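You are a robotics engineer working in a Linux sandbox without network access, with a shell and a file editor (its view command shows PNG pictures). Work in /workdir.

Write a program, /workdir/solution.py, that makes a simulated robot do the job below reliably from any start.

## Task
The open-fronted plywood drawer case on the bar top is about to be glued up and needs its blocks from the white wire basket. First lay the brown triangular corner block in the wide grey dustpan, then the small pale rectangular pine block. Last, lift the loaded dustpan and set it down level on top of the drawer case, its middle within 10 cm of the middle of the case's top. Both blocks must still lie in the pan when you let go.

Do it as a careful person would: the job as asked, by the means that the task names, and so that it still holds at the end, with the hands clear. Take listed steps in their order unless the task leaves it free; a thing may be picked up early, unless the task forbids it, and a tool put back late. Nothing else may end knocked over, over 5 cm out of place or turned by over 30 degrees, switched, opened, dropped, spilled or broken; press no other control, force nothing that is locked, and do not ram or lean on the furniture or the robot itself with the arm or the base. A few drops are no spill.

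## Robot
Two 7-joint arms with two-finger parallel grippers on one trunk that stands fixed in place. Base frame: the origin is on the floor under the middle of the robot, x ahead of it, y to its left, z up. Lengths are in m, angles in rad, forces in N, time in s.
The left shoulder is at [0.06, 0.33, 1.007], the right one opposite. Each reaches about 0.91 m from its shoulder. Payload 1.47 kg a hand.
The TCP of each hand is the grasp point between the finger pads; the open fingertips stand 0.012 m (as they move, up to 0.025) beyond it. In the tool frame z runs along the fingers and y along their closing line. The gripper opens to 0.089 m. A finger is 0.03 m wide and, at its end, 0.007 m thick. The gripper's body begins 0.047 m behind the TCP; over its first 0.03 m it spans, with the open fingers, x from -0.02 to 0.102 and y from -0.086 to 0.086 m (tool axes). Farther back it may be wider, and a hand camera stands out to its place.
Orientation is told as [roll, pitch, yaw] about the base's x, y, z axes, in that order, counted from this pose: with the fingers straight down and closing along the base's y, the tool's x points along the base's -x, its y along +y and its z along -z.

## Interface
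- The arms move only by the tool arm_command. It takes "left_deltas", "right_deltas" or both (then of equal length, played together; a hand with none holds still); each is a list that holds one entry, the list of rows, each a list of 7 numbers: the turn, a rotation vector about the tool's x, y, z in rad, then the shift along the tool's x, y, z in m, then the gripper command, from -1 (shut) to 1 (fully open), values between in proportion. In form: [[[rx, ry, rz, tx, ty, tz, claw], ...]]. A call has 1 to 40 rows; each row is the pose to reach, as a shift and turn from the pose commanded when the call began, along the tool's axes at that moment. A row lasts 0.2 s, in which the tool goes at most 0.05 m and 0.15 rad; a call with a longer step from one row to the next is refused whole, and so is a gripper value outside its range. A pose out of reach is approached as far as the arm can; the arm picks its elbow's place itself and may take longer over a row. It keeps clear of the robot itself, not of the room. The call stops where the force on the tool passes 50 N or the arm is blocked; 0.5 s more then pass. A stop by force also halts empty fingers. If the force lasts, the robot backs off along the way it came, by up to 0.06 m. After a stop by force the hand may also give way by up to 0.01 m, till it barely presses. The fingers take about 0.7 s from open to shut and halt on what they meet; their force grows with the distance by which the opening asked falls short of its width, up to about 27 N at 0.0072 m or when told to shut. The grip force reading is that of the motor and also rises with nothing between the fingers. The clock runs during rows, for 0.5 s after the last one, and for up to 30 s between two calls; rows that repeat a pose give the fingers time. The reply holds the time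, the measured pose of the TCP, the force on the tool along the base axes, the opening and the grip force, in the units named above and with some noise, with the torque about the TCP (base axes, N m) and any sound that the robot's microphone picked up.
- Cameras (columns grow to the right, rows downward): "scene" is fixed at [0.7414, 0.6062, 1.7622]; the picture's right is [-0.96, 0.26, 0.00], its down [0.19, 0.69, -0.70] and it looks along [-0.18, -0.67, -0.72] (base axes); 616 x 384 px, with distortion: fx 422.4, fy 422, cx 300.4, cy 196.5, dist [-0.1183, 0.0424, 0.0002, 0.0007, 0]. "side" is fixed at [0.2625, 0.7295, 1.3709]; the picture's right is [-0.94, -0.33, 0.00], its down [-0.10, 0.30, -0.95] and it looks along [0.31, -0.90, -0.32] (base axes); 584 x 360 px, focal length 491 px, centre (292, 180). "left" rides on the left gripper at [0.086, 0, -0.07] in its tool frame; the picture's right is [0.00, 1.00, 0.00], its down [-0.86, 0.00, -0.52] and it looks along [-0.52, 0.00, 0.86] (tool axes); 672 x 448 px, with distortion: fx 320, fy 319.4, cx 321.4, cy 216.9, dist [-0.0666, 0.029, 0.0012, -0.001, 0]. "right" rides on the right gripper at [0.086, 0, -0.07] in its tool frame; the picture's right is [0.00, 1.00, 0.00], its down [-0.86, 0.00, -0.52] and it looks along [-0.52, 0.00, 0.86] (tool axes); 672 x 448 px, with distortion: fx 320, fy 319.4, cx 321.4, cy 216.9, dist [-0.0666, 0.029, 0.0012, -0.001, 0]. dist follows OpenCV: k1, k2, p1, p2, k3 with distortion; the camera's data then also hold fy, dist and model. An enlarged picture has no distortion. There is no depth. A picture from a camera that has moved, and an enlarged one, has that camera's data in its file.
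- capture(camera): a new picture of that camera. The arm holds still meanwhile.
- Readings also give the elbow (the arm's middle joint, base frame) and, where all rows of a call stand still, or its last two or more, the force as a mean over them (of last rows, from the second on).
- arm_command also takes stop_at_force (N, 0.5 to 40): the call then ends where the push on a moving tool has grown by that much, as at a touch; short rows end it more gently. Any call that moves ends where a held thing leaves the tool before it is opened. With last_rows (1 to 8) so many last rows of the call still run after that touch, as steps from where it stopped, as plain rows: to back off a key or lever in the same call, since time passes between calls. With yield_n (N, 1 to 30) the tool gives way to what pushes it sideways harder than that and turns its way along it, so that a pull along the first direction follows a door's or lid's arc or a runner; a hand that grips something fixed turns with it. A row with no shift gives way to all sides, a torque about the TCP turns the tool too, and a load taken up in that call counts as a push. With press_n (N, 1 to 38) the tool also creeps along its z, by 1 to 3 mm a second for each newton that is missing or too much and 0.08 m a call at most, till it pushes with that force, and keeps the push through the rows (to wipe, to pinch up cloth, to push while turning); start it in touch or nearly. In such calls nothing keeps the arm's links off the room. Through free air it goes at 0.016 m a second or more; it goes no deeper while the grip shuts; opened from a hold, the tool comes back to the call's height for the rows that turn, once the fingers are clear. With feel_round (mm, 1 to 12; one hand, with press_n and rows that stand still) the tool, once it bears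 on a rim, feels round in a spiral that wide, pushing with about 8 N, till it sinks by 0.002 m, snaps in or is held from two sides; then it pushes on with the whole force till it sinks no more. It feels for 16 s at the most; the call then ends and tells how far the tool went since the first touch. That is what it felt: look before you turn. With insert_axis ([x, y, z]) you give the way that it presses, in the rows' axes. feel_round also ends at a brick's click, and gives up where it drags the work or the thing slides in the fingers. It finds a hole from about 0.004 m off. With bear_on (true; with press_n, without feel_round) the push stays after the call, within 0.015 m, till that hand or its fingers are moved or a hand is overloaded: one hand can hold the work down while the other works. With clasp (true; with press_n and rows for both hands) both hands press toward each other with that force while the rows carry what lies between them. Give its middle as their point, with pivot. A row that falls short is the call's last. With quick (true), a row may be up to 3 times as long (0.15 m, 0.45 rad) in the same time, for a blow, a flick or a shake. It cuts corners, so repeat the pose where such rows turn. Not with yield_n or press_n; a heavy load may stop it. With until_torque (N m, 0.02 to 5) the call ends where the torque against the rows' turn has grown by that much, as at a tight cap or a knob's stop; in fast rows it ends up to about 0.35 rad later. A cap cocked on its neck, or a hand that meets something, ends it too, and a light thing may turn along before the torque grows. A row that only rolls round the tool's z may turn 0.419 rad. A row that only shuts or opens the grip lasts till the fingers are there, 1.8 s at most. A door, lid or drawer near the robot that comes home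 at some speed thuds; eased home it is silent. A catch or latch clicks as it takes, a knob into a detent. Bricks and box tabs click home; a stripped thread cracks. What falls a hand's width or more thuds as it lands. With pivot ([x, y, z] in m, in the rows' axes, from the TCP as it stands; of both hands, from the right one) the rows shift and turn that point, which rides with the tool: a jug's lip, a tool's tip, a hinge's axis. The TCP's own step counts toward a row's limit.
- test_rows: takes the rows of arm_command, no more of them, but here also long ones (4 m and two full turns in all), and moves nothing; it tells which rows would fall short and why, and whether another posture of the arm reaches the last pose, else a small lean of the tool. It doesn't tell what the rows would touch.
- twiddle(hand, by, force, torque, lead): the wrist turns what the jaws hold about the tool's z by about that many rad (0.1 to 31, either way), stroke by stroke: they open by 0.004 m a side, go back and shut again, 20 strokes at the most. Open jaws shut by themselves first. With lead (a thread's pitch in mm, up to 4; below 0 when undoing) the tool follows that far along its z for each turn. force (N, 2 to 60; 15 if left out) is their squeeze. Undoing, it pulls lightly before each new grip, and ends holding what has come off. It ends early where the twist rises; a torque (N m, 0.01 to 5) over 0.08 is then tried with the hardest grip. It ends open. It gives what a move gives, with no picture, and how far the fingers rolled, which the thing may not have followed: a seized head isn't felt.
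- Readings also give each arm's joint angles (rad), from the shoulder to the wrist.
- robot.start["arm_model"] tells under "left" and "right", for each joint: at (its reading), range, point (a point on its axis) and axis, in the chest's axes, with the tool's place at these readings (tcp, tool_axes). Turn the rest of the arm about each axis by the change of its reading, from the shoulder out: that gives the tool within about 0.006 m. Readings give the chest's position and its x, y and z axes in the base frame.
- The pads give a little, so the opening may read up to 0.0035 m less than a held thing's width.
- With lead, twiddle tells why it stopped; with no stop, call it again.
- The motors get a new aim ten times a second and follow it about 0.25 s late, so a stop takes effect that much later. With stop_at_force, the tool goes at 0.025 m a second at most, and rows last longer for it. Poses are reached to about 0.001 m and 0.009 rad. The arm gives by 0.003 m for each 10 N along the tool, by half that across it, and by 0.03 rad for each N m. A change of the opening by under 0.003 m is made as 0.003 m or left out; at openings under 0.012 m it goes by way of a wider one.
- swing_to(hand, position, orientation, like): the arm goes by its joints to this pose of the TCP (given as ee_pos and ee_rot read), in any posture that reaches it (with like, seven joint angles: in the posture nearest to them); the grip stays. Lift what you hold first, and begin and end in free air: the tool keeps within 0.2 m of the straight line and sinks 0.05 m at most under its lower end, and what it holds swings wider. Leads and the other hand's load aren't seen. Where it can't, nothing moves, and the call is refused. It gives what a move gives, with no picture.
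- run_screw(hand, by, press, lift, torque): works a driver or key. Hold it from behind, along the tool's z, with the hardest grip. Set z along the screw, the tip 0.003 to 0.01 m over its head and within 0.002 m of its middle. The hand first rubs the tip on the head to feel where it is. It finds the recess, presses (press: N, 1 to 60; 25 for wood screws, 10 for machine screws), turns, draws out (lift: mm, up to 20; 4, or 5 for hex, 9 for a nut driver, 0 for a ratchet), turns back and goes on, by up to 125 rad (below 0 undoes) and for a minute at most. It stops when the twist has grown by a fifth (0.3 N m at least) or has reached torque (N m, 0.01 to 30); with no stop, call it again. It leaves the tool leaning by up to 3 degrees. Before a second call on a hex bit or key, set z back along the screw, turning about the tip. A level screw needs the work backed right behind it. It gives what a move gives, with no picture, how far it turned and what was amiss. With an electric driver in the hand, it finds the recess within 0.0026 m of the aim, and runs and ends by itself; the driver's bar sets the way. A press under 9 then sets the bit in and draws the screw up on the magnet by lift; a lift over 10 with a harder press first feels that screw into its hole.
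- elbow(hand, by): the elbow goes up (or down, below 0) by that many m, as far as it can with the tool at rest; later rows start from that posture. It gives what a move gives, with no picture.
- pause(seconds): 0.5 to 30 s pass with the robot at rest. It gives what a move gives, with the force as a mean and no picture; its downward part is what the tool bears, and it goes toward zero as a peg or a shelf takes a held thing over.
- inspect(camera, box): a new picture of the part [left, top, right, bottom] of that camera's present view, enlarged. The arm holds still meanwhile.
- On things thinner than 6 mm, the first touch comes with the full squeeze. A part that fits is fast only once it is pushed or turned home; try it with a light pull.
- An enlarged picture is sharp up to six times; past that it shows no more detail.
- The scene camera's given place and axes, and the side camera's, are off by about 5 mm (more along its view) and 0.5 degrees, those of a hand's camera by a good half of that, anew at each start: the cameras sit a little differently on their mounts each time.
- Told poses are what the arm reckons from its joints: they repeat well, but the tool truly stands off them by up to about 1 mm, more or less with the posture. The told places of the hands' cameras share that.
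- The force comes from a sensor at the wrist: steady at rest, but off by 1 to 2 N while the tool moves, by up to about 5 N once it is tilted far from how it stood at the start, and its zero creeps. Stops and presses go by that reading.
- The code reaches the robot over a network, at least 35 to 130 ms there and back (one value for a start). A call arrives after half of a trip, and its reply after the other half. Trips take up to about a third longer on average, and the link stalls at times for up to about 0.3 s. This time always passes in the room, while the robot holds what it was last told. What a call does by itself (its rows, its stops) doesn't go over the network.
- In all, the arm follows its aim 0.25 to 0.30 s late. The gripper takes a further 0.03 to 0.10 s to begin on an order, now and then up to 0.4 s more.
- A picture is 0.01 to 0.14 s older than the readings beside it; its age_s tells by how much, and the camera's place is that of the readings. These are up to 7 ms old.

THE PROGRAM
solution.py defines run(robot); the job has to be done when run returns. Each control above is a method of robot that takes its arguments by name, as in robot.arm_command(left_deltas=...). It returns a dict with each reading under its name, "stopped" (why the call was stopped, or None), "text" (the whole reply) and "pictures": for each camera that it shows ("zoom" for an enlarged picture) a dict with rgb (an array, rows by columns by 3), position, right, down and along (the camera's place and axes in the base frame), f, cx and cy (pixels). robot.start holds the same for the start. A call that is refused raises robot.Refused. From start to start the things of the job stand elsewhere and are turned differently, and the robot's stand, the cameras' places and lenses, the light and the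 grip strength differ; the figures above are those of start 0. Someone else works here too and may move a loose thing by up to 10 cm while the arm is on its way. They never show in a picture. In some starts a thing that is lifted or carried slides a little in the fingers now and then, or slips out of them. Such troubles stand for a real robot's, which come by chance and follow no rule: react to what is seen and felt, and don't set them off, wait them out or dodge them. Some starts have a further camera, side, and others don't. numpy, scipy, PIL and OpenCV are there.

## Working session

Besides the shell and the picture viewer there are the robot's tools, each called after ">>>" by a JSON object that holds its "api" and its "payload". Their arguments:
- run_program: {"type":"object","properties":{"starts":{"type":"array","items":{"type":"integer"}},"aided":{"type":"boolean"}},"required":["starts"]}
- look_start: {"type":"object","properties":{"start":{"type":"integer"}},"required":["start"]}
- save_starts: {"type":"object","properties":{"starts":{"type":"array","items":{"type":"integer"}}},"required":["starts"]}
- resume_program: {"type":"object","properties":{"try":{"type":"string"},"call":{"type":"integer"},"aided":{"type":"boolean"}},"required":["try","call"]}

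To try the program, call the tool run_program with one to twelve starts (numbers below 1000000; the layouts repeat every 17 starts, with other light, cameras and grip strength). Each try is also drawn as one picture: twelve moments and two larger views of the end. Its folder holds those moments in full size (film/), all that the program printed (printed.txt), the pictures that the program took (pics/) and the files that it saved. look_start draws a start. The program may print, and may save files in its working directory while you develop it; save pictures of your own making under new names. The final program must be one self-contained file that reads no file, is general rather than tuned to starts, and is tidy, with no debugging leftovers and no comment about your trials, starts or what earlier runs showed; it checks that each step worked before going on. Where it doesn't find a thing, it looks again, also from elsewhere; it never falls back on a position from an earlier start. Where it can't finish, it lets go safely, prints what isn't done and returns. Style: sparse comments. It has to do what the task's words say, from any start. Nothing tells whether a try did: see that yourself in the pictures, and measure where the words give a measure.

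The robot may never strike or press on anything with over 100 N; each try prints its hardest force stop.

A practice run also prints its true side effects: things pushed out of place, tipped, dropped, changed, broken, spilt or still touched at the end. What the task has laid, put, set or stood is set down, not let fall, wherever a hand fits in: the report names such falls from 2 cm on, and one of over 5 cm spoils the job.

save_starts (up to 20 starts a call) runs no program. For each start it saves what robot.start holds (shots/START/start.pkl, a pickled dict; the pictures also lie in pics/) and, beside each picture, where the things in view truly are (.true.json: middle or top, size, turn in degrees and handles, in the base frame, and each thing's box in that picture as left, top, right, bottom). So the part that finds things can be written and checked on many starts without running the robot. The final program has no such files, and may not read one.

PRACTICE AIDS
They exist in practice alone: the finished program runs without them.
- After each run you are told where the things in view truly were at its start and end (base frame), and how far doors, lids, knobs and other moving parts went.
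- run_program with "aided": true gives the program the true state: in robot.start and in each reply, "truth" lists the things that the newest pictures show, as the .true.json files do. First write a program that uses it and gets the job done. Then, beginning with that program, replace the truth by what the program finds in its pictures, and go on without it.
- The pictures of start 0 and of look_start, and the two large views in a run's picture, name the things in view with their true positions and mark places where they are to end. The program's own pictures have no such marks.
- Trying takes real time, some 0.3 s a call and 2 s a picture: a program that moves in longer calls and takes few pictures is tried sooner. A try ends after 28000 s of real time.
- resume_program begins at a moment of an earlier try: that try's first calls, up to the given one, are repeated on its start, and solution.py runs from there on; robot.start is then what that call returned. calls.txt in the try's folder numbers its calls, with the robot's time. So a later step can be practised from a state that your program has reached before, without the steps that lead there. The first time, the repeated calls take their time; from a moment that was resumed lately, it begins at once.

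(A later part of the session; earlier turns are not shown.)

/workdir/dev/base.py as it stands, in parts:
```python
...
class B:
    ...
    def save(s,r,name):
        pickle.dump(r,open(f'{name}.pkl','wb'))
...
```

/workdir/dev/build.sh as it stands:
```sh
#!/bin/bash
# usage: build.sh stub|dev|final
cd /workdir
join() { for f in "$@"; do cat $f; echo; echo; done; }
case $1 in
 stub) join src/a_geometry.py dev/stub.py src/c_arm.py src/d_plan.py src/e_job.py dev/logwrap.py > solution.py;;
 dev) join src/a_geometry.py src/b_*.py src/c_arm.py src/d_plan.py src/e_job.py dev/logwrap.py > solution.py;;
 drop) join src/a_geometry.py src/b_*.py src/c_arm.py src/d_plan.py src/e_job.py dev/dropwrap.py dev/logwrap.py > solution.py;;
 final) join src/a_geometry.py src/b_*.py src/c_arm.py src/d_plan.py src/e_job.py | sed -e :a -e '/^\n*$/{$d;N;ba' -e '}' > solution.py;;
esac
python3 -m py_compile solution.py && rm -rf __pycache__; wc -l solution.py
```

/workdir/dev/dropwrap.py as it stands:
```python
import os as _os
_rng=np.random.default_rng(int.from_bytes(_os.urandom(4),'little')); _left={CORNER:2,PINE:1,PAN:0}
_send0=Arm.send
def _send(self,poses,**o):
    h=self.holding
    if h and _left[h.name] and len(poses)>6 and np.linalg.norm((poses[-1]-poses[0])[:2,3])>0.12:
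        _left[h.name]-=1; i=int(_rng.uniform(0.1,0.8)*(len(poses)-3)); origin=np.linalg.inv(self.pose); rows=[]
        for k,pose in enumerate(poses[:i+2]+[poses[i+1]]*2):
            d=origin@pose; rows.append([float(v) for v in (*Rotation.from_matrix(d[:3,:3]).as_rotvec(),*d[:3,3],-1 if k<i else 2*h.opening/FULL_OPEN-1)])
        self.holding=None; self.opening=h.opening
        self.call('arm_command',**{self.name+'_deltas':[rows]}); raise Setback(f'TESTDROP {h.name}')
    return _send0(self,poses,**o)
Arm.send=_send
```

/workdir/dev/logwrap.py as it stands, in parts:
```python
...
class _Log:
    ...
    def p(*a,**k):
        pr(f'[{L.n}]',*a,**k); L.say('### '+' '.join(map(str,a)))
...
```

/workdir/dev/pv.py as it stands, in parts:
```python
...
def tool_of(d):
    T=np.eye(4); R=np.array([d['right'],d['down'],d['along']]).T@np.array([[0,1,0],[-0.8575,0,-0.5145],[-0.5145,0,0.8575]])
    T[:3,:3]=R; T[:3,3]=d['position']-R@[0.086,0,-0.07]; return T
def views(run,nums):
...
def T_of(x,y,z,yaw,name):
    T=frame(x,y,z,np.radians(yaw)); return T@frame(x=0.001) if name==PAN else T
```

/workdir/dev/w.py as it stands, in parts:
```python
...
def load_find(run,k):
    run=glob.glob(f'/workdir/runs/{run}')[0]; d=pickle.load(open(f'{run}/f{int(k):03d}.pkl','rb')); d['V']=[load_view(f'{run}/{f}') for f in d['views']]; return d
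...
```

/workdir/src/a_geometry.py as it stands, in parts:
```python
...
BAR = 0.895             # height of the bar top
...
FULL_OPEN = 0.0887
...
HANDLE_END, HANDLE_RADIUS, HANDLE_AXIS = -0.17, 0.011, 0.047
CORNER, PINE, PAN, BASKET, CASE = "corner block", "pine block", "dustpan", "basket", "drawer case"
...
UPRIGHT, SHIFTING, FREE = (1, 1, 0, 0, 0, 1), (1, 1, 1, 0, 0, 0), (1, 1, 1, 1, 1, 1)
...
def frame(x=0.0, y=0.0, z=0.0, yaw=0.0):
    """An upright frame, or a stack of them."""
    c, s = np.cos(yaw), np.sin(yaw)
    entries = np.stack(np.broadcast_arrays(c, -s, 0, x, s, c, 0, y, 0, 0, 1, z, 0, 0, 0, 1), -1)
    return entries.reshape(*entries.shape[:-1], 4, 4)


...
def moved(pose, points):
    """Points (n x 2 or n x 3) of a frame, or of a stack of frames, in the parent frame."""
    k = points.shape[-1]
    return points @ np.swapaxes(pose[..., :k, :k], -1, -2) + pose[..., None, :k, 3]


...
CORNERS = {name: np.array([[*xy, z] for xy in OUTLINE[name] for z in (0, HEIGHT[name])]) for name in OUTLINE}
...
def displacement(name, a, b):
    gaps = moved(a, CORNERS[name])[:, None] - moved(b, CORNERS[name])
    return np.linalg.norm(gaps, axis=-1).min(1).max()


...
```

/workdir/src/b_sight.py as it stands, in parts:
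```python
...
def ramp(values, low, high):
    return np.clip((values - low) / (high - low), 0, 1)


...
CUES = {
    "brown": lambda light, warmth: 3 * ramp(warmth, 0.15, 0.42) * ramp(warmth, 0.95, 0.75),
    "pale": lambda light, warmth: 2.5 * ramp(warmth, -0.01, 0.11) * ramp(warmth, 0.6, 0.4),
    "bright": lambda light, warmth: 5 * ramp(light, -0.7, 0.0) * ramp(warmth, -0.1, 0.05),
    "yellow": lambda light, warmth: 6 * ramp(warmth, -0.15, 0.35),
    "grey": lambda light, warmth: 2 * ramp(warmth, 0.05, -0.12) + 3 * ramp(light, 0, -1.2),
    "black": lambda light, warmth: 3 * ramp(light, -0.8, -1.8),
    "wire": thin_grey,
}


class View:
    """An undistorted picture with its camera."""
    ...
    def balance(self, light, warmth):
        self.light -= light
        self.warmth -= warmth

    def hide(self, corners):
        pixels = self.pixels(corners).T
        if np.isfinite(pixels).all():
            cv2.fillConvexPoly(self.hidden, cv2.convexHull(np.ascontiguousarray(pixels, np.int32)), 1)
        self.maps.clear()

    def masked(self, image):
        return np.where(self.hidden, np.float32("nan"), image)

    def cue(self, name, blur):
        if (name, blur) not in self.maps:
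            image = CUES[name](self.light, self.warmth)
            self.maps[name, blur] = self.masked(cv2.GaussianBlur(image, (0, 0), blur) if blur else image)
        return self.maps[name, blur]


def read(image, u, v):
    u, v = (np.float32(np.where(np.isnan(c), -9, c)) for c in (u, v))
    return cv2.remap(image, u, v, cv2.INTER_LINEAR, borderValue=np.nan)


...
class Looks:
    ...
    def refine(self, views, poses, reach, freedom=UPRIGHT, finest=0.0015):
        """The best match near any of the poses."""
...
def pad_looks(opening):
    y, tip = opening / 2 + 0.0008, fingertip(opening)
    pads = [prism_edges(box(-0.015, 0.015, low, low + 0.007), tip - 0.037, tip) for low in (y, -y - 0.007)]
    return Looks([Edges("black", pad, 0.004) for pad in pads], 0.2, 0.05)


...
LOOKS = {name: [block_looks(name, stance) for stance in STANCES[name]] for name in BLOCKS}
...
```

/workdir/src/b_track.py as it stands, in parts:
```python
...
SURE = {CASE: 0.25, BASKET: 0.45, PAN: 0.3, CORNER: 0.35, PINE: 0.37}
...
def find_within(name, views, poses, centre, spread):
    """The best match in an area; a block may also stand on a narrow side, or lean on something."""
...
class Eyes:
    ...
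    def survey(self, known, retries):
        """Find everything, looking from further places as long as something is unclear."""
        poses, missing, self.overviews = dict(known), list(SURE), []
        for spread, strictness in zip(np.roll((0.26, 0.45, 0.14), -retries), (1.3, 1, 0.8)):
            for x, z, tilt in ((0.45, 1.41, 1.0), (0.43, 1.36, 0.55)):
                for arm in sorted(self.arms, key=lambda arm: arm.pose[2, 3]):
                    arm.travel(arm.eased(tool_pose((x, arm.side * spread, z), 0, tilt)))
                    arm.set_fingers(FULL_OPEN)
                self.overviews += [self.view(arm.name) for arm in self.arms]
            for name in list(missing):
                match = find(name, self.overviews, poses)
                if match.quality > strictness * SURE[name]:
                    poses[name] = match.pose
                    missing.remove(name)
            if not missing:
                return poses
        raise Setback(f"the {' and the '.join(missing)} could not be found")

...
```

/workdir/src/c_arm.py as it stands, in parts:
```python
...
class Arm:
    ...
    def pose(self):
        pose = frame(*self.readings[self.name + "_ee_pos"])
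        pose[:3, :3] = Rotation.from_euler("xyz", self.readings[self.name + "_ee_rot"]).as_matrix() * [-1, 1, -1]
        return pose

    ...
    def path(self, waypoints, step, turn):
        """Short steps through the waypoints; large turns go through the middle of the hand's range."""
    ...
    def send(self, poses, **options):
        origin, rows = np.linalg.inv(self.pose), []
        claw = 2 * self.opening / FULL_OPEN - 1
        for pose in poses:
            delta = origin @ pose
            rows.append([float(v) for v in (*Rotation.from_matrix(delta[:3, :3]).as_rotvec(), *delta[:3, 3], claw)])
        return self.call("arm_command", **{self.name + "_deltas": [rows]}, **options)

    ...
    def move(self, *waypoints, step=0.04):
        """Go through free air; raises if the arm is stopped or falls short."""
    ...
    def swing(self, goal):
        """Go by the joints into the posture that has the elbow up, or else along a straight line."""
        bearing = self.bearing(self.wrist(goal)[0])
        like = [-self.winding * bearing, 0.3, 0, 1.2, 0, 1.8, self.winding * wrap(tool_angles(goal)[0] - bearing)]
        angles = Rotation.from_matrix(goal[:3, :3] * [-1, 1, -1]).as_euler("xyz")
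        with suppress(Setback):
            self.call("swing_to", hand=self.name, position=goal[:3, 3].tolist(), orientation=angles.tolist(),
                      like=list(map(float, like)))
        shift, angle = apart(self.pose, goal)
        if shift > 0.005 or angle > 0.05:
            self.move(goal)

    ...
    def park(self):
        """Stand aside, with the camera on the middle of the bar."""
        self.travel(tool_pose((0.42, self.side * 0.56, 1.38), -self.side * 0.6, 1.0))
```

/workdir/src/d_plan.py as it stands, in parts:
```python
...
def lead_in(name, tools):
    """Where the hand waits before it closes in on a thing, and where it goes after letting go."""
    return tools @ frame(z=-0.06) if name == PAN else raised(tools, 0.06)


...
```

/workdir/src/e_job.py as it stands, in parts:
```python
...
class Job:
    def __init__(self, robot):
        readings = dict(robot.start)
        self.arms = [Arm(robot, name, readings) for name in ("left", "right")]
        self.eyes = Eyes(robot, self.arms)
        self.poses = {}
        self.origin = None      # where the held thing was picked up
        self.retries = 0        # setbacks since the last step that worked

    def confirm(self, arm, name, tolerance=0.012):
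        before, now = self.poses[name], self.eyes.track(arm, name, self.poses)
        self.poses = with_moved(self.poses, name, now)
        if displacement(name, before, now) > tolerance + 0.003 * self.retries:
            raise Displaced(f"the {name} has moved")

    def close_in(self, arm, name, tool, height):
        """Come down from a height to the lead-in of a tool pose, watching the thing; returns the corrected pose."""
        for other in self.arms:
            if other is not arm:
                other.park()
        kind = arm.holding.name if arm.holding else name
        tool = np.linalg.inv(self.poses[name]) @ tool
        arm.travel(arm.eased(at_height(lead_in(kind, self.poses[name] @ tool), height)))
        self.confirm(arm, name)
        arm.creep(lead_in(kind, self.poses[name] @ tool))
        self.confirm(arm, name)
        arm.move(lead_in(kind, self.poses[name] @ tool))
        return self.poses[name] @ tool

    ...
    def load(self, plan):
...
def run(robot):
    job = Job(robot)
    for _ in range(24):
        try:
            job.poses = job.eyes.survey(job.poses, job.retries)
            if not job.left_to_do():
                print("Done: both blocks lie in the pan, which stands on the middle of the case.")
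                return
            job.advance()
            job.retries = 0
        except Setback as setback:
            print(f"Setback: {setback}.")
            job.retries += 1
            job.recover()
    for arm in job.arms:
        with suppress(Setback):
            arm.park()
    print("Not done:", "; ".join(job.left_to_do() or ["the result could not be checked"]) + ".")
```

```bash
cd /workdir; cat > dev/panq.py <<'P'
import sys; sys.path.insert(0,'/workdir/dev')
from pv import *
import re,w
items=[]
for f in sorted(glob.glob('/workdir/runs/02[0-8]*/log.txt')):
    run=f.split('/')[3]; got=[]
    for l in open(f):
        m=re.match(r'  \? (\d+) find dustpan v4 q(\S+) s(\S+) at (\[.*?\])',l)
        if m: got.append((int(m[1]),eval(m[4])[2]>1,float(m[2])))
    case=[g for g in got if g[1]][:1]; bar=sorted([g for g in got if not g[1]],key=lambda g:g[2])[:1]
    items+=[(run,g) for g in case+bar]
g0,b0=CUES['grey'],CUES['black']
def nanw(f,th): return lambda l,w_: np.where(w_>th,np.float32('nan'),f(l,w_))
VAR={'now':(g0,b0),
 'cool':(lambda l,w_:2*ramp(w_,0.05,-0.12)+3*ramp(l,0,-1.2)*ramp(w_,0.35,0.15),lambda l,w_:b0(l,w_)*ramp(w_,0.35,0.15)),
 'nan25':(nanw(g0,0.25),nanw(b0,0.25)),
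 'cool+nanblack':(lambda l,w_:2*ramp(w_,0.05,-0.12)+3*ramp(l,0,-1.2)*ramp(w_,0.35,0.15),nanw(b0,0.2)),
 'nan15':(nanw(g0,0.15),nanw(b0,0.15))}
L=LOOKS[PAN][0]; res={k:[] for k in VAR}
def go(tag,V,T,oncase):
    s=tag
    for k,(g,b) in VAR.items():
        CUES['grey'],CUES['black']=g,b
        for v in V: v.maps.clear()
        m=L.refine(V,T[None],0.008); e=displacement(PAN,m.pose,T)*1000; res[k].append((oncase,m.quality,e)); s+=f' | {m.quality:.2f} s{m.seen:.1f} e{e:.0f}'
    if res['now'][-1][1]<0.37: print(s)
go('027_64',views('027_start64',[242,243,246,247]),T_of(0.862,-0.21,1.035,-8,PAN),True)
for run,g in items:
    d=load_find(run,g[0])
    if d['true'] is not None: go(f'{run} {g[1]}',d['V'],d['true'],g[1])
for k,r in res.items():
    r=np.array(r)
    for c in (0,1): x=r[r[:,0]==c]; print(k,c,len(x),np.percentile(x[:,1],[0,10,50]).round(2),np.percentile(x[:,2],[50,90,100]).round(1))
P
time python3 dev/panq.py
```

```text
027_64 | 0.22 s1.8 e4 | 0.18 s1.8 e5 | 0.36 s1.3 e5 | 0.27 s1.5 e5 | 0.43 s1.2 e3
021_start43 False | 0.36 s2.2 e4 | 0.36 s2.2 e4 | 0.36 s2.2 e4 | 0.36 s2.2 e4 | 0.36 s2.2 e4
022_start57 False | 0.34 s2.4 e6 | 0.34 s2.4 e6 | 0.34 s2.4 e6 | 0.34 s2.4 e6 | 0.34 s2.4 e6
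022_start58 True | 0.34 s1.7 e5 | 0.32 s1.7 e4 | 0.49 s1.4 e4 | 0.42 s1.4 e4 | 0.49 s1.3 e3
022_start58 False | 0.34 s2.5 e2 | 0.34 s2.5 e2 | 0.34 s2.5 e2 | 0.34 s2.5 e2 | 0.34 s2.4 e3
022_start60 False | 0.35 s2.2 e2 | 0.35 s2.2 e2 | 0.35 s2.2 e2 | 0.35 s2.2 e2 | 0.35 s2.2 e2
024_start60 False | 0.35 s2.2 e2 | 0.36 s2.2 e2 | 0.35 s2.2 e2 | 0.36 s2.2 e2 | 0.35 s2.2 e2
026_start52 True | 0.34 s1.3 e3 | 0.34 s1.3 e3 | 0.34 s1.3 e3 | 0.34 s1.3 e3 | 0.34 s1.3 e3
now 0 27 [0.34 0.35 0.5 ] [3.6 5.4 6.1]
now 1 23 [0.22 0.35 0.47] [4.3 5.7 7. ]
cool 0 27 [0.34 0.35 0.5 ] [3.6 5.5 5.8]
cool 1 23 [0.18 0.34 0.47] [4.5 5.6 7.1]
nan25 0 27 [0.34 0.35 0.5 ] [3.8 5.6 6.3]
nan25 1 23 [0.34 0.38 0.49] [4.2 5.9 7.3]
cool+nanblack 0 27 [0.34 0.35 0.5 ] [3.6 5.4 6.1]
cool+nanblack 1 23 [0.27 0.38 0.49] [4.4 5.9 7. ]
nan15 0 27 [0.34 0.35 0.5 ] [3.8 5.4 6.2]
nan15 1 23 [0.34 0.4  0.5 ] [3.6 5.8 6.2]
real	0m26.235s
user	0m25.562s
sys	0m0.610s
```

```bash
cd /workdir; cp -r src dev/src_027; python3 - <<'P'
def sub(f,a,b):
    s=open(f).read(); assert s.count(a)==1,(f,a); open(f,'w').write(s.replace(a,b))
sub('src/b_sight.py','''    "wire": thin_grey,
}
''','''    "wire": thin_grey,
}
# Wood that lies in the pan or behind it tells nothing about the pan's edges.
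MOST_WARMTH = {"grey": 0.17, "black": 0.17}
''')
sub('src/b_sight.py','''            self.maps[name, blur] = self.masked(cv2.GaussianBlur(image, (0, 0), blur) if blur else image)
''','''            image = self.masked(cv2.GaussianBlur(image, (0, 0), blur) if blur else image)
            image[self.warmth > MOST_WARMTH.get(name, np.inf)] = np.nan
            self.maps[name, blur] = image
''')
sub('src/b_track.py','''                if match.quality > strictness * SURE[name]:
''','''                expected = name in known and displacement(name, match.pose, known[name]) < 0.025
                if match.quality > strictness * SURE[name] * (0.75 if expected else 1):
''')
sub('src/e_job.py','''        self.retries = 0        # setbacks since the last step that worked
''','''        self.slack = 0.0        # grows while things keep seeming to have moved
''')
sub('src/e_job.py','''        if displacement(name, before, now) > tolerance + 0.003 * self.retries:
''','''        if displacement(name, before, now) > tolerance + self.slack:
            self.slack += 0.003
''')
sub('src/e_job.py','''            if other is not arm:
                other.park()''','''            if other is not arm and not arm.holding:
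                other.park()''')
sub('src/e_job.py','''        arm.move(lead_in(kind, self.poses[name] @ tool))
        return''','''        self.slack = 0.0
        arm.move(lead_in(kind, self.poses[name] @ tool))
        return''')
sub('src/e_job.py','''    job = Job(robot)
    for _ in range(24):
        try:
            job.poses = job.eyes.survey(job.poses, job.retries)''','''    job, retries = Job(robot), 0
    for _ in range(40):
        try:
            job.poses = job.eyes.survey(job.poses, retries)''')
sub('src/e_job.py','''            job.retries = 0
''','''            retries = 0
''')
sub('src/e_job.py','''            job.retries += 1
''','''            retries += 1
''')
P
cat > dev/panq2.py <<'P'
import sys; sys.path.insert(0,'/workdir/dev')
from pv import *
import re,w
items=[]
for f in sorted(glob.glob('/workdir/runs/02[0-8]*/log.txt')):
    run=f.split('/')[3]; got=[]
    for l in open(f):
        m=re.match(r'  \? (\d+) find dustpan v4 q(\S+) s(\S+) at (\[.*?\])',l)
        if m: got.append((int(m[1]),eval(m[4])[2]>1,float(m[2])))
    case=[g for g in got if g[1]][:1]; bar=sorted([g for g in got if not g[1]],key=lambda g:g[2])[:1]
    items+=[(run,g) for g in case+bar]
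R=[]
def go(tag,V,T,P):
    P={k:v for k,v in P.items() if k in (CASE,BASKET)}
    m=find_within(PAN,V,P,frame(x=0.65),(0.4,0.8)); e=displacement(PAN,m.pose,T)*1000
    for v in V: v.hide(moved(T,np.vstack([CORNERS[PAN]*1.1,[[HANDLE_END,0,0.05]]])))
    f=find_within(PAN,V,P,frame(x=0.65),(0.4,0.8)); R.append((m.quality,e,f.quality))
    if m.quality<0.36 or e>9 or f.quality>0.17: print(tag,f'{m.quality:.2f} e{e:.0f} false {f.quality:.2f} s{f.seen:.1f}',f.pose[:3,3].round(2),flush=True)
go('027_64',views('027_start64',[242,243,246,247]),T_of(0.862,-0.21,1.035,-8,PAN),{CASE:frame(0.896,-0.217,BAR,np.radians(-108))})
for run,g in items:
    d=load_find(run,g[0])
    if d['true'] is not None: go(f'{run} {g[1]}',d['V'],d['true'],d['poses'])
print(np.percentile(R,[0,10,50,90,100],axis=0).round(2))
# calibration
D=[]
for f in sorted(glob.glob('/workdir/runs/02[0-2]*/w00[34]_*.pkl')):
    d=pickle.load(open(f,'rb')); cam=f[:-4].split('_')[-1]; v=View(d['picture']); v.balance(*d['colour']); T0=tool_of(d['picture']); o=[]
    for th in (9,0.17):
        MOST_WARMTH['black']=th; v.maps.clear(); p=pad_looks(FULL_OPEN).refine([v],T0[None],0.004,SHIFTING,0.0003); o.append([*p.pose[:3,3]*1000,p.quality])
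    D.append([np.linalg.norm(np.subtract(*o)[:3]),o[0][3],o[1][3]])
print(np.percentile(D,[0,50,100],axis=0).round(2))
P
time python3 dev/panq2.py
```

```text
022_start57 False 0.34 e6 false 0.11 s1.7 [ 0.59 -0.74  0.9 ]
022_start58 False 0.34 e3 false 0.12 s1.5 [0.67 0.65 0.9 ]
022_start60 False 0.35 e2 false 0.07 s1.8 [ 0.64 -0.74  0.9 ]
024_start60 False 0.36 e2 false 0.05 s1.8 [ 0.64 -0.74  0.9 ]
026_start52 True 0.33 e3 false 0.04 s1.5 [0.56 0.39 0.9 ]
[[ 0.33  0.8  -0.05]
 [ 0.36  1.72 -0.02]
 [ 0.5   3.93  0.09]
 [ 0.59  5.77  0.11]
 [ 0.64  6.48  0.13]]
[[0.   0.39 0.39]
 [0.01 0.43 0.43]
 [0.12 0.52 0.52]]
real	3m36.255s
user	6m59.138s
sys	0m1.619s
```

```bash
cd /workdir; python3 - <<'P'
def sub(f,a,b):
    s=open(f).read(); assert s.count(a)==1,(f,a); open(f,'w').write(s.replace(a,b))
sub('src/e_job.py','''        self.slack = 0.0
        arm.move(lead_in(kind''','''        arm.move(lead_in(kind''')
sub('src/e_job.py','''            retries = 0
''','''            retries, job.slack = 0, 0.0
''')
P
dev/build.sh final
```

```text
1277 solution.py
```

>>> {"api": "run_program", "payload": {"starts": [28,45,62,67,68,69,70,71]}}

```text
start 28: the program ran to its end; ended at 1187 s after 553 calls; force stops 0; side effects: none; picture: runs/029_start28/film.png
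truly, at the start (base frame, m): corner block middle [0.493, 0.232, 0.92], turned -92.0 degrees; dustpan middle [0.493, -0.231, 0.927], turned -97.0 degrees; pine block middle [0.496, 0.371, 0.91], turned -2.0 degrees; plywood drawer case middle [0.835, -0.169, 0.965], turned 93.0 degrees; freezer basket middle [0.492, 0.301, 0.98], turned -2.0 degrees; normal program button middle [0.35, 0.069, 0.815], slid to -0.0 (shut 0.0, open 0.002); heavy program button middle [0.35, 0.092, 0.815], slid to -0.0 (shut 0.0, open 0.002); eco program button middle [0.35, 0.045, 0.815], slid to -0.0 (shut 0.0, open 0.002); glass program button middle [0.35, 0.022, 0.815], slid to -0.0 (shut 0.0, open 0.002); rapid program button middle [0.35, -0.002, 0.815], slid to -0.0 (shut 0.0, open 0.002); rinse program button middle [0.35, -0.025, 0.815], slid to -0.0 (shut 0.0, open 0.002); cancel button middle [0.35, -0.075, 0.815], slid to -0.0 (shut 0.0, open 0.002); cross head screwdriver middle [0.77, -0.443, 0.908], turned -4.0 degrees; dishwasher start button middle [0.35, -0.17, 0.819], slid to -0.0 (shut 0.0, open 0.002)
truly, at the end (base frame, m): corner block middle [0.778, -0.47, 0.914], turned 56.0 degrees; dustpan middle [0.835, -0.129, 1.068], turned -76.0 degrees; pine block middle [0.948, -0.16, 1.049], turned -76.0 degrees; plywood drawer case middle [0.835, -0.169, 0.965], turned 93.0 degrees
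truly, parts that move: normal program button slides from 0 (shut) to 2 (open) mm: -0 at the start, -0 to -0 on the way, -0 at the end; heavy program button slides from 0 (shut) to 2 (open) mm: -0 at the start, -0 to -0 on the way, -0 at the end; eco program button slides from 0 (shut) to 2 (open) mm: -0 at the start, -0 to -0 on the way, -0 at the end; glass program button slides from 0 (shut) to 2 (open) mm: -0 at the start, -0 to -0 on the way, -0 at the end; rapid program button slides from 0 (shut) to 2 (open) mm: -0 at the start, -0 to -0 on the way, -0 at the end; rinse program button slides from 0 (shut) to 2 (open) mm: -0 at the start, -0 to -0 on the way, -0 at the end; cancel button slides from 0 (shut) to 2 (open) mm: -0 at the start, -0 to -0 on the way, -0 at the end; dishwasher start button slides from 0 (shut) to 2 (open) mm: -0 at the start, -0 to -0 on the way, -0 at the end
Setback: the corner block has moved.
Setback: the corner block slipped out of the fingers.
Setback: the corner block slipped out of the fingers.
Setback: the pan is out of reach.
Setback: the pan is out of reach.
Setback: the pan is out of reach.
Setback: the pan is out of reach.
Setback: the pan is out of reach.
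Setback: the pan is out of reach.
Setback: the pan is out of reach.
Setback: the pan is out of reach.
Setback: the pan is out of reach.
Setback: the pan is out of reach.
Setback: the pan is out of reach.
Setback: the pan is out of reach.
Setback: the pan is out of reach.
Setback: the pan is out of reach.
Setback: the pan is out of reach.
Setback: the pan is out of reach.
Setback: the pan is out of reach.
Setback: the pan is out of reach.
Setback: the pan is out of reach.
Setback: the pan is out of reach.
Setback: the pan is out of reach.
Setback: the pan is out of reach.
Setback: the pan is out of reach.
Setback: the pan is out of reach.
Setback: the pan is out of reach.
Setback: the pan is out of reach.
Setback: the pan is out of reach.
Setback: the pan is out of reach.
Setback: the pan is out of reach.
Setback: the pan is out of reach.
Setback: the pan is out of reach.
Setback: the pan is out of reach.
Not done: the corner block is not in the pan.

start 45: the program ran to its end; ended at 325 s after 179 calls; force stops 0; side effects: none; picture: runs/029_start45/film.png
truly, at the start (base frame, m): corner block middle [0.493, 0.232, 0.92], turned -92.0 degrees; dustpan middle [0.493, -0.231, 0.927], turned -97.0 degrees; pine block middle [0.496, 0.371, 0.91], turned -2.0 degrees; plywood drawer case middle [0.835, -0.169, 0.965], turned 93.0 degrees; freezer basket middle [0.492, 0.301, 0.98], turned -2.0 degrees; dishwasher start button middle [0.35, -0.17, 0.819], slid to -0.0 (shut 0.0, open 0.002)
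truly, at the end (base frame, m): corner block middle [0.826, -0.114, 1.059], turned 92.0 degrees; dustpan middle [0.801, -0.168, 1.068], turned 3.0 degrees; pine block middle [0.853, -0.228, 1.049], turned 32.0 degrees; plywood drawer case middle [0.835, -0.169, 0.965], turned 93.0 degrees; freezer basket middle [0.492, 0.301, 0.98], turned -2.0 degrees; started nail middle [0.717, -0.235, 1.035], slid to 0.02 (shut 0.0, open 0.02)
truly, parts that move: dishwasher start button slides from 0 (shut) to 2 (open) mm: -0 at the start, -0 to -0 on the way, -0 at the end; started nail slides from 0 (shut) to 20 (open) mm: 20 at the start, 20 to 20 on the way, 20 at the end; tape hook slides from 0 (shut) to 600 (open) mm: -0 at the start, -0 to -0 on the way, -0 at the end; tape measure lock slides from 0 (shut) to 13 (open) mm: 0 at the start, 0 to 0 on the way, 0 at the end; cancel button slides from 0 (shut) to 2 (open) mm: -0 at the start, -0 to -0 on the way, -0 at the end; short bar clamp trigger turns from 0 (shut) to 24 (open) degrees: -0 at the start, -0 to -0 on the way, -0 at the end; short bar clamp release button slides from 0 (shut) to 3 (open) mm: -0 at the start, -0 to -0 on the way, -0 at the end; short bar clamp jaw slides from 0 (shut) to 167 (open) mm: 15 at the start, 15 to 15 on the way, 15 at the end
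Setback: the corner block has moved.
Setback: the corner block slipped out of the fingers.
Setback: the corner block slipped out of the fingers.
Setback: the dustpan slipped out of the fingers.
Done: both blocks lie in the pan, which stands on the middle of the case.

start 62: the program ran to its end; ended at 203 s after 122 calls; force stops 0; side effects: none; picture: runs/029_start62/film.png
truly, at the start (base frame, m): corner block middle [0.496, 0.231, 0.92], turned -91.0 degrees; dustpan middle [0.493, -0.231, 0.927], turned -97.0 degrees; pine block middle [0.497, 0.37, 0.91], turned -2.0 degrees; plywood drawer case middle [0.835, -0.169, 0.965], turned 93.0 degrees; freezer basket middle [0.494, 0.3, 0.98], turned -2.0 degrees; dishwasher start button middle [0.35, -0.17, 0.819], slid to -0.0 (shut 0.0, open 0.002)
truly, at the end (base frame, m): corner block middle [0.844, -0.128, 1.059], turned 91.0 degrees; dustpan middle [0.803, -0.165, 1.068], turned 3.0 degrees; pine block middle [0.854, -0.222, 1.049], turned 17.0 degrees; plywood drawer case middle [0.835, -0.169, 0.965], turned 93.0 degrees; freezer basket middle [0.494, 0.3, 0.98], turned -2.0 degrees; started nail middle [0.717, -0.235, 1.035], slid to 0.02 (shut 0.0, open 0.02)
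truly, parts that move: dishwasher start button slides from 0 (shut) to 2 (open) mm: -0 at the start, -0 to -0 on the way, -0 at the end; started nail slides from 0 (shut) to 20 (open) mm: 20 at the start, 20 to 20 on the way, 20 at the end; tape hook slides from 0 (shut) to 600 (open) mm: -0 at the start, -0 to -0 on the way, -0 at the end; tape measure lock slides from 0 (shut) to 13 (open) mm: 0 at the start, 0 to 0 on the way, 0 at the end; short bar clamp trigger turns from 0 (shut) to 24 (open) degrees: -0 at the start, -0 to -0 on the way, -0 at the end; short bar clamp release button slides from 0 (shut) to 3 (open) mm: -0 at the start, -0 to -0 on the way, -0 at the end; short bar clamp jaw slides from 0 (shut) to 167 (open) mm: 15 at the start, 15 to 15 on the way, 15 at the end; cordless driver trigger slides from 0 (shut) to 8 (open) mm: -0 at the start, -0 to -0 on the way, -0 at the end
Setback: the corner block slipped out of the fingers.
Done: both blocks lie in the pan, which stands on the middle of the case.

start 67: the program ran to its end; ended at 227 s after 121 calls; force stops 0; side effects: none; picture: runs/029_start67/film.png
truly, at the start (base frame, m): corner block middle [0.495, 0.187, 0.92], turned -90.0 degrees; dustpan middle [0.453, -0.199, 0.927], turned -100.0 degrees; pine block middle [0.487, 0.328, 0.91], turned 1.0 degrees; plywood drawer case middle [0.821, -0.163, 0.965], turned -87.0 degrees; freezer basket middle [0.489, 0.258, 0.98], turned 1.0 degrees; dishwasher start button middle [0.35, -0.22, 0.819], slid to -0.0 (shut 0.0, open 0.002); heavy program button middle [0.35, 0.042, 0.815], slid to -0.0 (shut 0.0, open 0.002)
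truly, at the end (base frame, m): corner block middle [0.755, -0.194, 1.059], turned 178.0 degrees; dustpan middle [0.813, -0.126, 1.067], turned -76.0 degrees; pine block middle [0.874, -0.167, 1.049], turned -46.0 degrees; plywood drawer case middle [0.821, -0.163, 0.965], turned -87.0 degrees; freezer basket middle [0.489, 0.258, 0.98], turned 1.0 degrees
truly, parts that move: dishwasher start button slides from 0 (shut) to 2 (open) mm: -0 at the start, -0 to -0 on the way, -0 at the end; heavy program button slides from 0 (shut) to 2 (open) mm: -0 at the start, -0 to -0 on the way, -0 at the end; started screw slides from 0 (shut) to 16 (open) mm: 0.1 at the start, 0.1 to 0.1 on the way, 0.1 at the end; tape hook slides from 0 (shut) to 600 (open) mm: -0 at the start, -0 to -0 on the way, -0 at the end; tape measure lock slides from 0 (shut) to 13 (open) mm: 0 at the start, 0 to 0 on the way, 0 at the end; half driven screw slides from 0 (shut) to 16 (open) mm: 9.7 at the start, 9.7 to 9.7 on the way, 9.7 at the end; misplaced screw slides from 0 (shut) to 16 (open) mm: 16 at the start, 16 to 16 on the way, 16 at the end; dishwasher door turns from 0 (shut) to 88 (open) degrees: 0 at the start, 0 to 0 on the way, 0 at the end
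Setback: the corner block slipped out of the fingers.
Done: both blocks lie in the pan, which stands on the middle of the case.

start 68: the program ran to its end; ended at 220 s after 122 calls; force stops 0; side effects: none; picture: runs/029_start68/film.png
truly, at the start (base frame, m): corner block middle [0.55, 0.09, 0.92], turned -90.0 degrees; dustpan middle [0.523, -0.42, 0.927], turned 74.0 degrees; pine block middle [0.55, 0.23, 0.91], turned 0.0 degrees; plywood drawer case middle [0.867, -0.101, 0.965], turned 93.0 degrees; freezer basket middle [0.55, 0.16, 0.98], turned 0.0 degrees
truly, at the end (base frame, m): corner block middle [0.91, -0.127, 1.059], turned -66.0 degrees; dustpan middle [0.832, -0.1, 1.068], turned 3.0 degrees; pine block middle [0.879, -0.031, 1.05], turned -144.0 degrees; plywood drawer case middle [0.867, -0.101, 0.965], turned 93.0 degrees; freezer basket middle [0.55, 0.16, 0.98], turned 0.0 degrees
truly, parts that move: started nail slides from 0 (shut) to 20 (open) mm: 20 at the start, 20 to 20 on the way, 20 at the end; tape measure lock slides from 0 (shut) to 13 (open) mm: 0 at the start, 0 to 0 on the way, 0 at the end; tape hook slides from 0 (shut) to 600 (open) mm: -0 at the start, -0 to -0 on the way, -0 at the end; short bar clamp trigger turns from 0 (shut) to 24 (open) degrees: -0 at the start, -0 to -0 on the way, -0 at the end; short bar clamp release button slides from 0 (shut) to 3 (open) mm: -0 at the start, -0 to -0 on the way, -0 at the end; short bar clamp jaw slides from 0 (shut) to 167 (open) mm: 15 at the start, 15 to 15 on the way, 15 at the end
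Setback: the corner block slipped out of the fingers.
Done: both blocks lie in the pan, which stands on the middle of the case.

start 69: the program ran to its end; ended at 303 s after 153 calls; force stops 0; side effects: none; picture: runs/029_start69/film.png
truly, at the start (base frame, m): corner block middle [0.4, -0.06, 0.92], turned -90.0 degrees; dustpan middle [0.417, -0.456, 0.927], turned -80.0 degrees; pine block middle [0.4, 0.08, 0.91], turned 0.0 degrees; plywood drawer case middle [0.815, -0.454, 0.965], turned -93.0 degrees; freezer basket middle [0.4, 0.01, 0.98], turned 0.0 degrees; tape hook middle [0.433, 0.238, 0.917], slid to -0.0 (shut 0.0, open 0.6); tape measure lock middle [0.48, 0.234, 0.917], slid to 0.0 (shut 0.0, open 0.013); cancel button middle [0.25, -0.375, 0.815], slid to -0.0 (shut 0.0, open 0.002); rinse program button middle [0.25, -0.326, 0.815], slid to -0.0 (shut 0.0, open 0.002); dishwasher start button middle [0.25, -0.47, 0.819], slid to -0.0 (shut 0.0, open 0.002); rapid program button middle [0.25, -0.302, 0.815], slid to -0.0 (shut 0.0, open 0.002); glass program button middle [0.25, -0.279, 0.815], slid to -0.0 (shut 0.0, open 0.002); eco program button middle [0.25, -0.255, 0.815], slid to -0.0 (shut 0.0, open 0.002); tape measure middle [0.468, 0.281, 0.917], turned -90.0 degrees; normal program button middle [0.25, -0.232, 0.815], slid to -0.0 (shut 0.0, open 0.002); heavy program button middle [0.25, -0.208, 0.815], slid to -0.0 (shut 0.0, open 0.002)
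truly, at the end (base frame, m): corner block middle [0.748, -0.43, 1.059], turned 102.0 degrees; dustpan middle [0.811, -0.488, 1.068], turned 86.0 degrees; pine block middle [0.875, -0.44, 1.049], turned -78.0 degrees; plywood drawer case middle [0.815, -0.454, 0.965], turned -93.0 degrees; started screw middle [0.743, -0.259, 1.051], slid to 0.0001 (shut 0.0, open 0.016); tape hook middle [0.433, 0.238, 0.917], slid to -0.0 (shut 0.0, open 0.6); tape measure middle [0.468, 0.281, 0.917], turned -90.0 degrees; tape measure lock middle [0.48, 0.234, 0.917], slid to 0.0 (shut 0.0, open 0.013)
truly, parts that move: tape hook slides from 0 (shut) to 600 (open) mm: -0 at the start, -0 to -0 on the way, -0 at the end; tape measure lock slides from 0 (shut) to 13 (open) mm: 0 at the start, 0 to 0 on the way, 0 at the end; cancel button slides from 0 (shut) to 2 (open) mm: -0 at the start, -0 to -0 on the way, -0 at the end; rinse program button slides from 0 (shut) to 2 (open) mm: -0 at the start, -0 to -0 on the way, -0 at the end; dishwasher start button slides from 0 (shut) to 2 (open) mm: -0 at the start, -0 to -0 on the way, -0 at the end; rapid program button slides from 0 (shut) to 2 (open) mm: -0 at the start, -0 to -0 on the way, -0 at the end; glass program button slides from 0 (shut) to 2 (open) mm: -0 at the start, -0 to -0 on the way, -0 at the end; eco program button slides from 0 (shut) to 2 (open) mm: -0 at the start, -0 to -0 on the way, -0 at the end
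Setback: the corner block has moved.
Done: both blocks lie in the pan, which stands on the middle of the case.

start 70: the program ran to its end; ended at 185 s after 104 calls; force stops 0; side effects: none; picture: runs/029_start70/film.png
truly, at the start (base frame, m): corner block middle [0.49, 0.189, 0.92], turned -91.0 degrees; dustpan middle [0.503, -0.13, 0.927], turned 94.0 degrees; pine block middle [0.485, 0.33, 0.91], turned 0.0 degrees; plywood drawer case middle [0.86, -0.108, 0.965], turned 76.0 degrees; freezer basket middle [0.485, 0.26, 0.98], turned 0.0 degrees; dishwasher start button middle [0.35, -0.22, 0.819], slid to -0.0 (shut 0.0, open 0.002); heavy program button middle [0.35, 0.042, 0.815], slid to -0.0 (shut 0.0, open 0.002); normal program button middle [0.35, 0.019, 0.815], slid to -0.0 (shut 0.0, open 0.002)
truly, at the end (base frame, m): corner block middle [0.888, -0.038, 1.059], turned 11.0 degrees; dustpan middle [0.828, -0.106, 1.068], turned -5.0 degrees; pine block middle [0.879, -0.154, 1.049], turned -138.0 degrees; plywood drawer case middle [0.86, -0.108, 0.965], turned 76.0 degrees; freezer basket middle [0.485, 0.26, 0.98], turned 0.0 degrees
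truly, parts that move: dishwasher start button slides from 0 (shut) to 2 (open) mm: -0 at the start, -0 to -0 on the way, -0 at the end; heavy program button slides from 0 (shut) to 2 (open) mm: -0 at the start, -0 to -0 on the way, -0 at the end; normal program button slides from 0 (shut) to 2 (open) mm: -0 at the start, -0 to -0 on the way, -0 at the end; tape hook slides from 0 (shut) to 600 (open) mm: -0 at the start, -0 to -0 on the way, -0 at the end; tape measure lock slides from 0 (shut) to 13 (open) mm: 0 at the start, 0 to 0 on the way, 0 at the end; started nail slides from 0 (shut) to 20 (open) mm: 20 at the start, 20 to 20 on the way, 20 at the end; dishwasher door turns from 0 (shut) to 88 (open) degrees: 0 at the start, 0 to 0 on the way, 0 at the end; short bar clamp trigger turns from 0 (shut) to 24 (open) degrees: -0 at the start, -0 to -0 on the way, -0 at the end
Done: both blocks lie in the pan, which stands on the middle of the case.

start 71: the program ran to its end; ended at 217 s after 110 calls; force stops 0; side effects: none; picture: runs/029_start71/film.png
truly, at the start (base frame, m): corner block middle [0.45, 0.49, 0.92], turned -90.0 degrees; dustpan middle [0.453, 0.087, 0.927], turned -70.0 degrees; pine block middle [0.45, 0.63, 0.91], turned 0.0 degrees; plywood drawer case middle [0.828, 0.095, 0.965], turned 92.0 degrees; dishwasher start button middle [0.3, 0.08, 0.819], slid to -0.0 (shut 0.0, open 0.002); cancel button middle [0.3, 0.175, 0.815], slid to -0.0 (shut 0.0, open 0.002); glass program button middle [0.3, 0.271, 0.815], slid to -0.0 (shut 0.0, open 0.002); eco program button middle [0.3, 0.295, 0.815], slid to -0.0 (shut 0.0, open 0.002); rapid program button middle [0.3, 0.248, 0.815], slid to -0.0 (shut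 0.0, open 0.002); normal program button middle [0.3, 0.318, 0.815], slid to -0.0 (shut 0.0, open 0.002); rinse program button middle [0.3, 0.224, 0.815], slid to -0.0 (shut 0.0, open 0.002); heavy program button middle [0.3, 0.342, 0.815], slid to -0.0 (shut 0.0, open 0.002); freezer basket middle [0.45, 0.56, 0.98], turned 0.0 degrees
truly, at the end (base frame, m): corner block middle [0.758, 0.073, 1.059], turned 168.0 degrees; dustpan middle [0.825, 0.131, 1.068], turned -88.0 degrees; pine block middle [0.89, 0.084, 1.049], turned -56.0 degrees; plywood drawer case middle [0.828, 0.095, 0.965], turned 92.0 degrees; freezer basket middle [0.45, 0.56, 0.98], turned 0.0 degrees
truly, parts that move: dishwasher start button slides from 0 (shut) to 2 (open) mm: -0 at the start, -0 to -0 on the way, -0 at the end; cancel button slides from 0 (shut) to 2 (open) mm: -0 at the start, -0 to -0 on the way, -0 at the end; glass program button slides from 0 (shut) to 2 (open) mm: -0 at the start, -0 to -0 on the way, -0 at the end; eco program button slides from 0 (shut) to 2 (open) mm: -0 at the start, -0 to -0 on the way, -0 at the end; rapid program button slides from 0 (shut) to 2 (open) mm: -0 at the start, -0 to -0 on the way, -0 at the end; normal program button slides from 0 (shut) to 2 (open) mm: -0 at the start, -0 to -0 on the way, -0 at the end; rinse program button slides from 0 (shut) to 2 (open) mm: -0 at the start, -0 to -0 on the way, -0 at the end; heavy program button slides from 0 (shut) to 2 (open) mm: -0 at the start, -0 to -0 on the way, -0 at the end
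Done: both blocks lie in the pan, which stands on the middle of the case.
```

View /workdir/runs/029_start28/film.png

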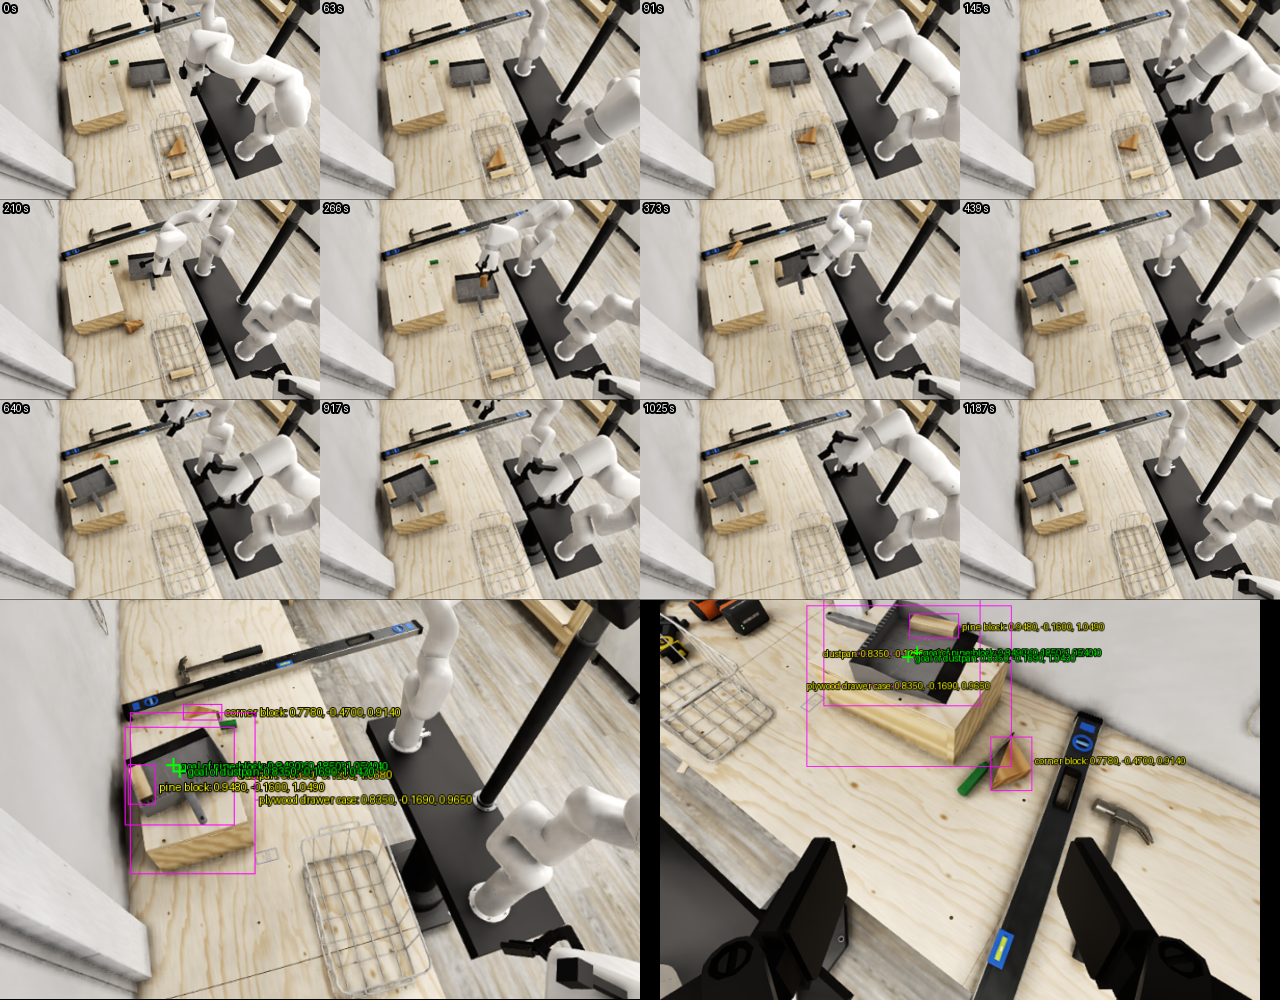

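```bash
cd /workdir; ls runs/029_start28/pics | grep png | head -90 | sed 's/.png//' | tr '\n' ' '; echo; sed -n 95,175p runs/029_start28/calls.txt | sed 's/ s / /; s/arm_command/A/; s/capture/C/; s/swing_to/S/' | tr '\n' ';'
```

```text
000_left 000_right 000_scene 000_side 004_left 005_right 008_left 009_right 014_left 017_left 022_left 023_right 027_left 028_right 033_left 036_left 050_left 051_right 054_left 055_right 060_left 063_left 074_left 075_right 078_left 079_right 085_left 088_left 101_left 102_right 105_left 106_right 111_right 113_right 120_right 121_left 122_scene 132_left 133_right 136_left 137_right 142_right 144_right 154_right 157_right 167_left 168_right 171_left 172_right 177_left 179_left 189_left 191_left 201_left 202_right 205_left 206_right 211_right 213_right 220_right 221_left 222_scene 224_right 225_left 234_left 235_right 238_left 239_right 243_left 244_right 247_left 248_right 252_left 253_right 256_left 257_right 260_left 261_right 264_left 265_right 269_left 270_right 273_left 274_right 278_left 279_right 282_left 283_right 286_left 287_right 
95 204.7 A;96 206.2 A;97 208.1 A;98 209.4 A;99 209.6 C;100 209.7 C;101 209.9 C;102 212.5 A;103 216.5 A;104 218.0 A;105 220.1 A;106 221.8 A;107 224.2 S;108 226.7 A;109 229.4 S;110 229.5 C;111 229.7 C;112 231.4 A;113 233.1 A;114 233.2 C;115 233.4 C;116 238.8 S;117 240.9 S;118 242.2 A;119 242.3 C;120 246.9 A;121 247.1 C;122 248.2 A;123 251.5 A;124 252.6 A;125 253.9 A;126 255.8 A;127 257.1 A;128 259.8 A;129 260.9 A;130 261.0 C;131 266.2 A;132 266.3 C;133 267.4 A;134 270.8 A;135 271.9 A;136 274.1 A;137 275.8 A;138 278.1 S;139 279.4 A;140 282.1 S;141 282.3 C;142 282.4 C;143 284.0 A;144 285.6 A;145 285.7 C;146 285.9 C;147 298.2 S;148 300.6 S;149 302.5 A;150 302.7 C;151 308.5 A;152 308.6 C;153 309.7 A;154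 313.0 A;155 314.9 A;156 316.2 A;157 318.3 A;158 319.4 A;159 323.2 A;160 324.5 A;161 324.7 C;162 329.8 A;163 329.9 C;164 331.0 A;165 334.2 A;166 335.3 A;167 337.4 A;168 339.1 A;169 341.4 S;170 342.9 A;171 345.6 S;172 345.7 C;173 345.9 C;174 347.4 A;175 349.1 A;
```

```bash
cd /workdir; python3 - <<'P'
from PIL import Image
d='/workdir/runs/029_start28/pics/'
fs=['202_right','211_right','213_right','220_right','221_left','222_scene','224_right','225_left','235_right']
im=Image.new('RGB',(1344,896))
for i,f in enumerate(fs): im.paste(Image.open(d+f+'.png').resize((448,298)),((i%3)*448,(i//3)*298))
im.save('/workdir/dev/m1.png')
P
sed -n 176,204p runs/029_start28/calls.txt | sed 's/ s / /; s/arm_command/A/; s/capture/C/; s/swing_to/S/' | tr '\n' ';'
```

```text
176 349.2 C;177 349.3 C;178 353.5 S;179 355.5 S;180 357.2 A;181 357.3 C;182 363.0 A;183 363.2 C;184 364.3 A;185 367.4 A;186 368.7 A;187 370.6 A;188 373.3 A;189 373.4 C;190 373.6 C;191 373.7 C;192 379.4 A;193 379.5 C;194 379.8 C;195 384.1 A;196 385.3 A;197 387.6 A;198 388.7 A;199 391.4 S;200 393.7 A;201 396.4 S;202 396.6 C;203 396.7 C;204 398.4 A;
```

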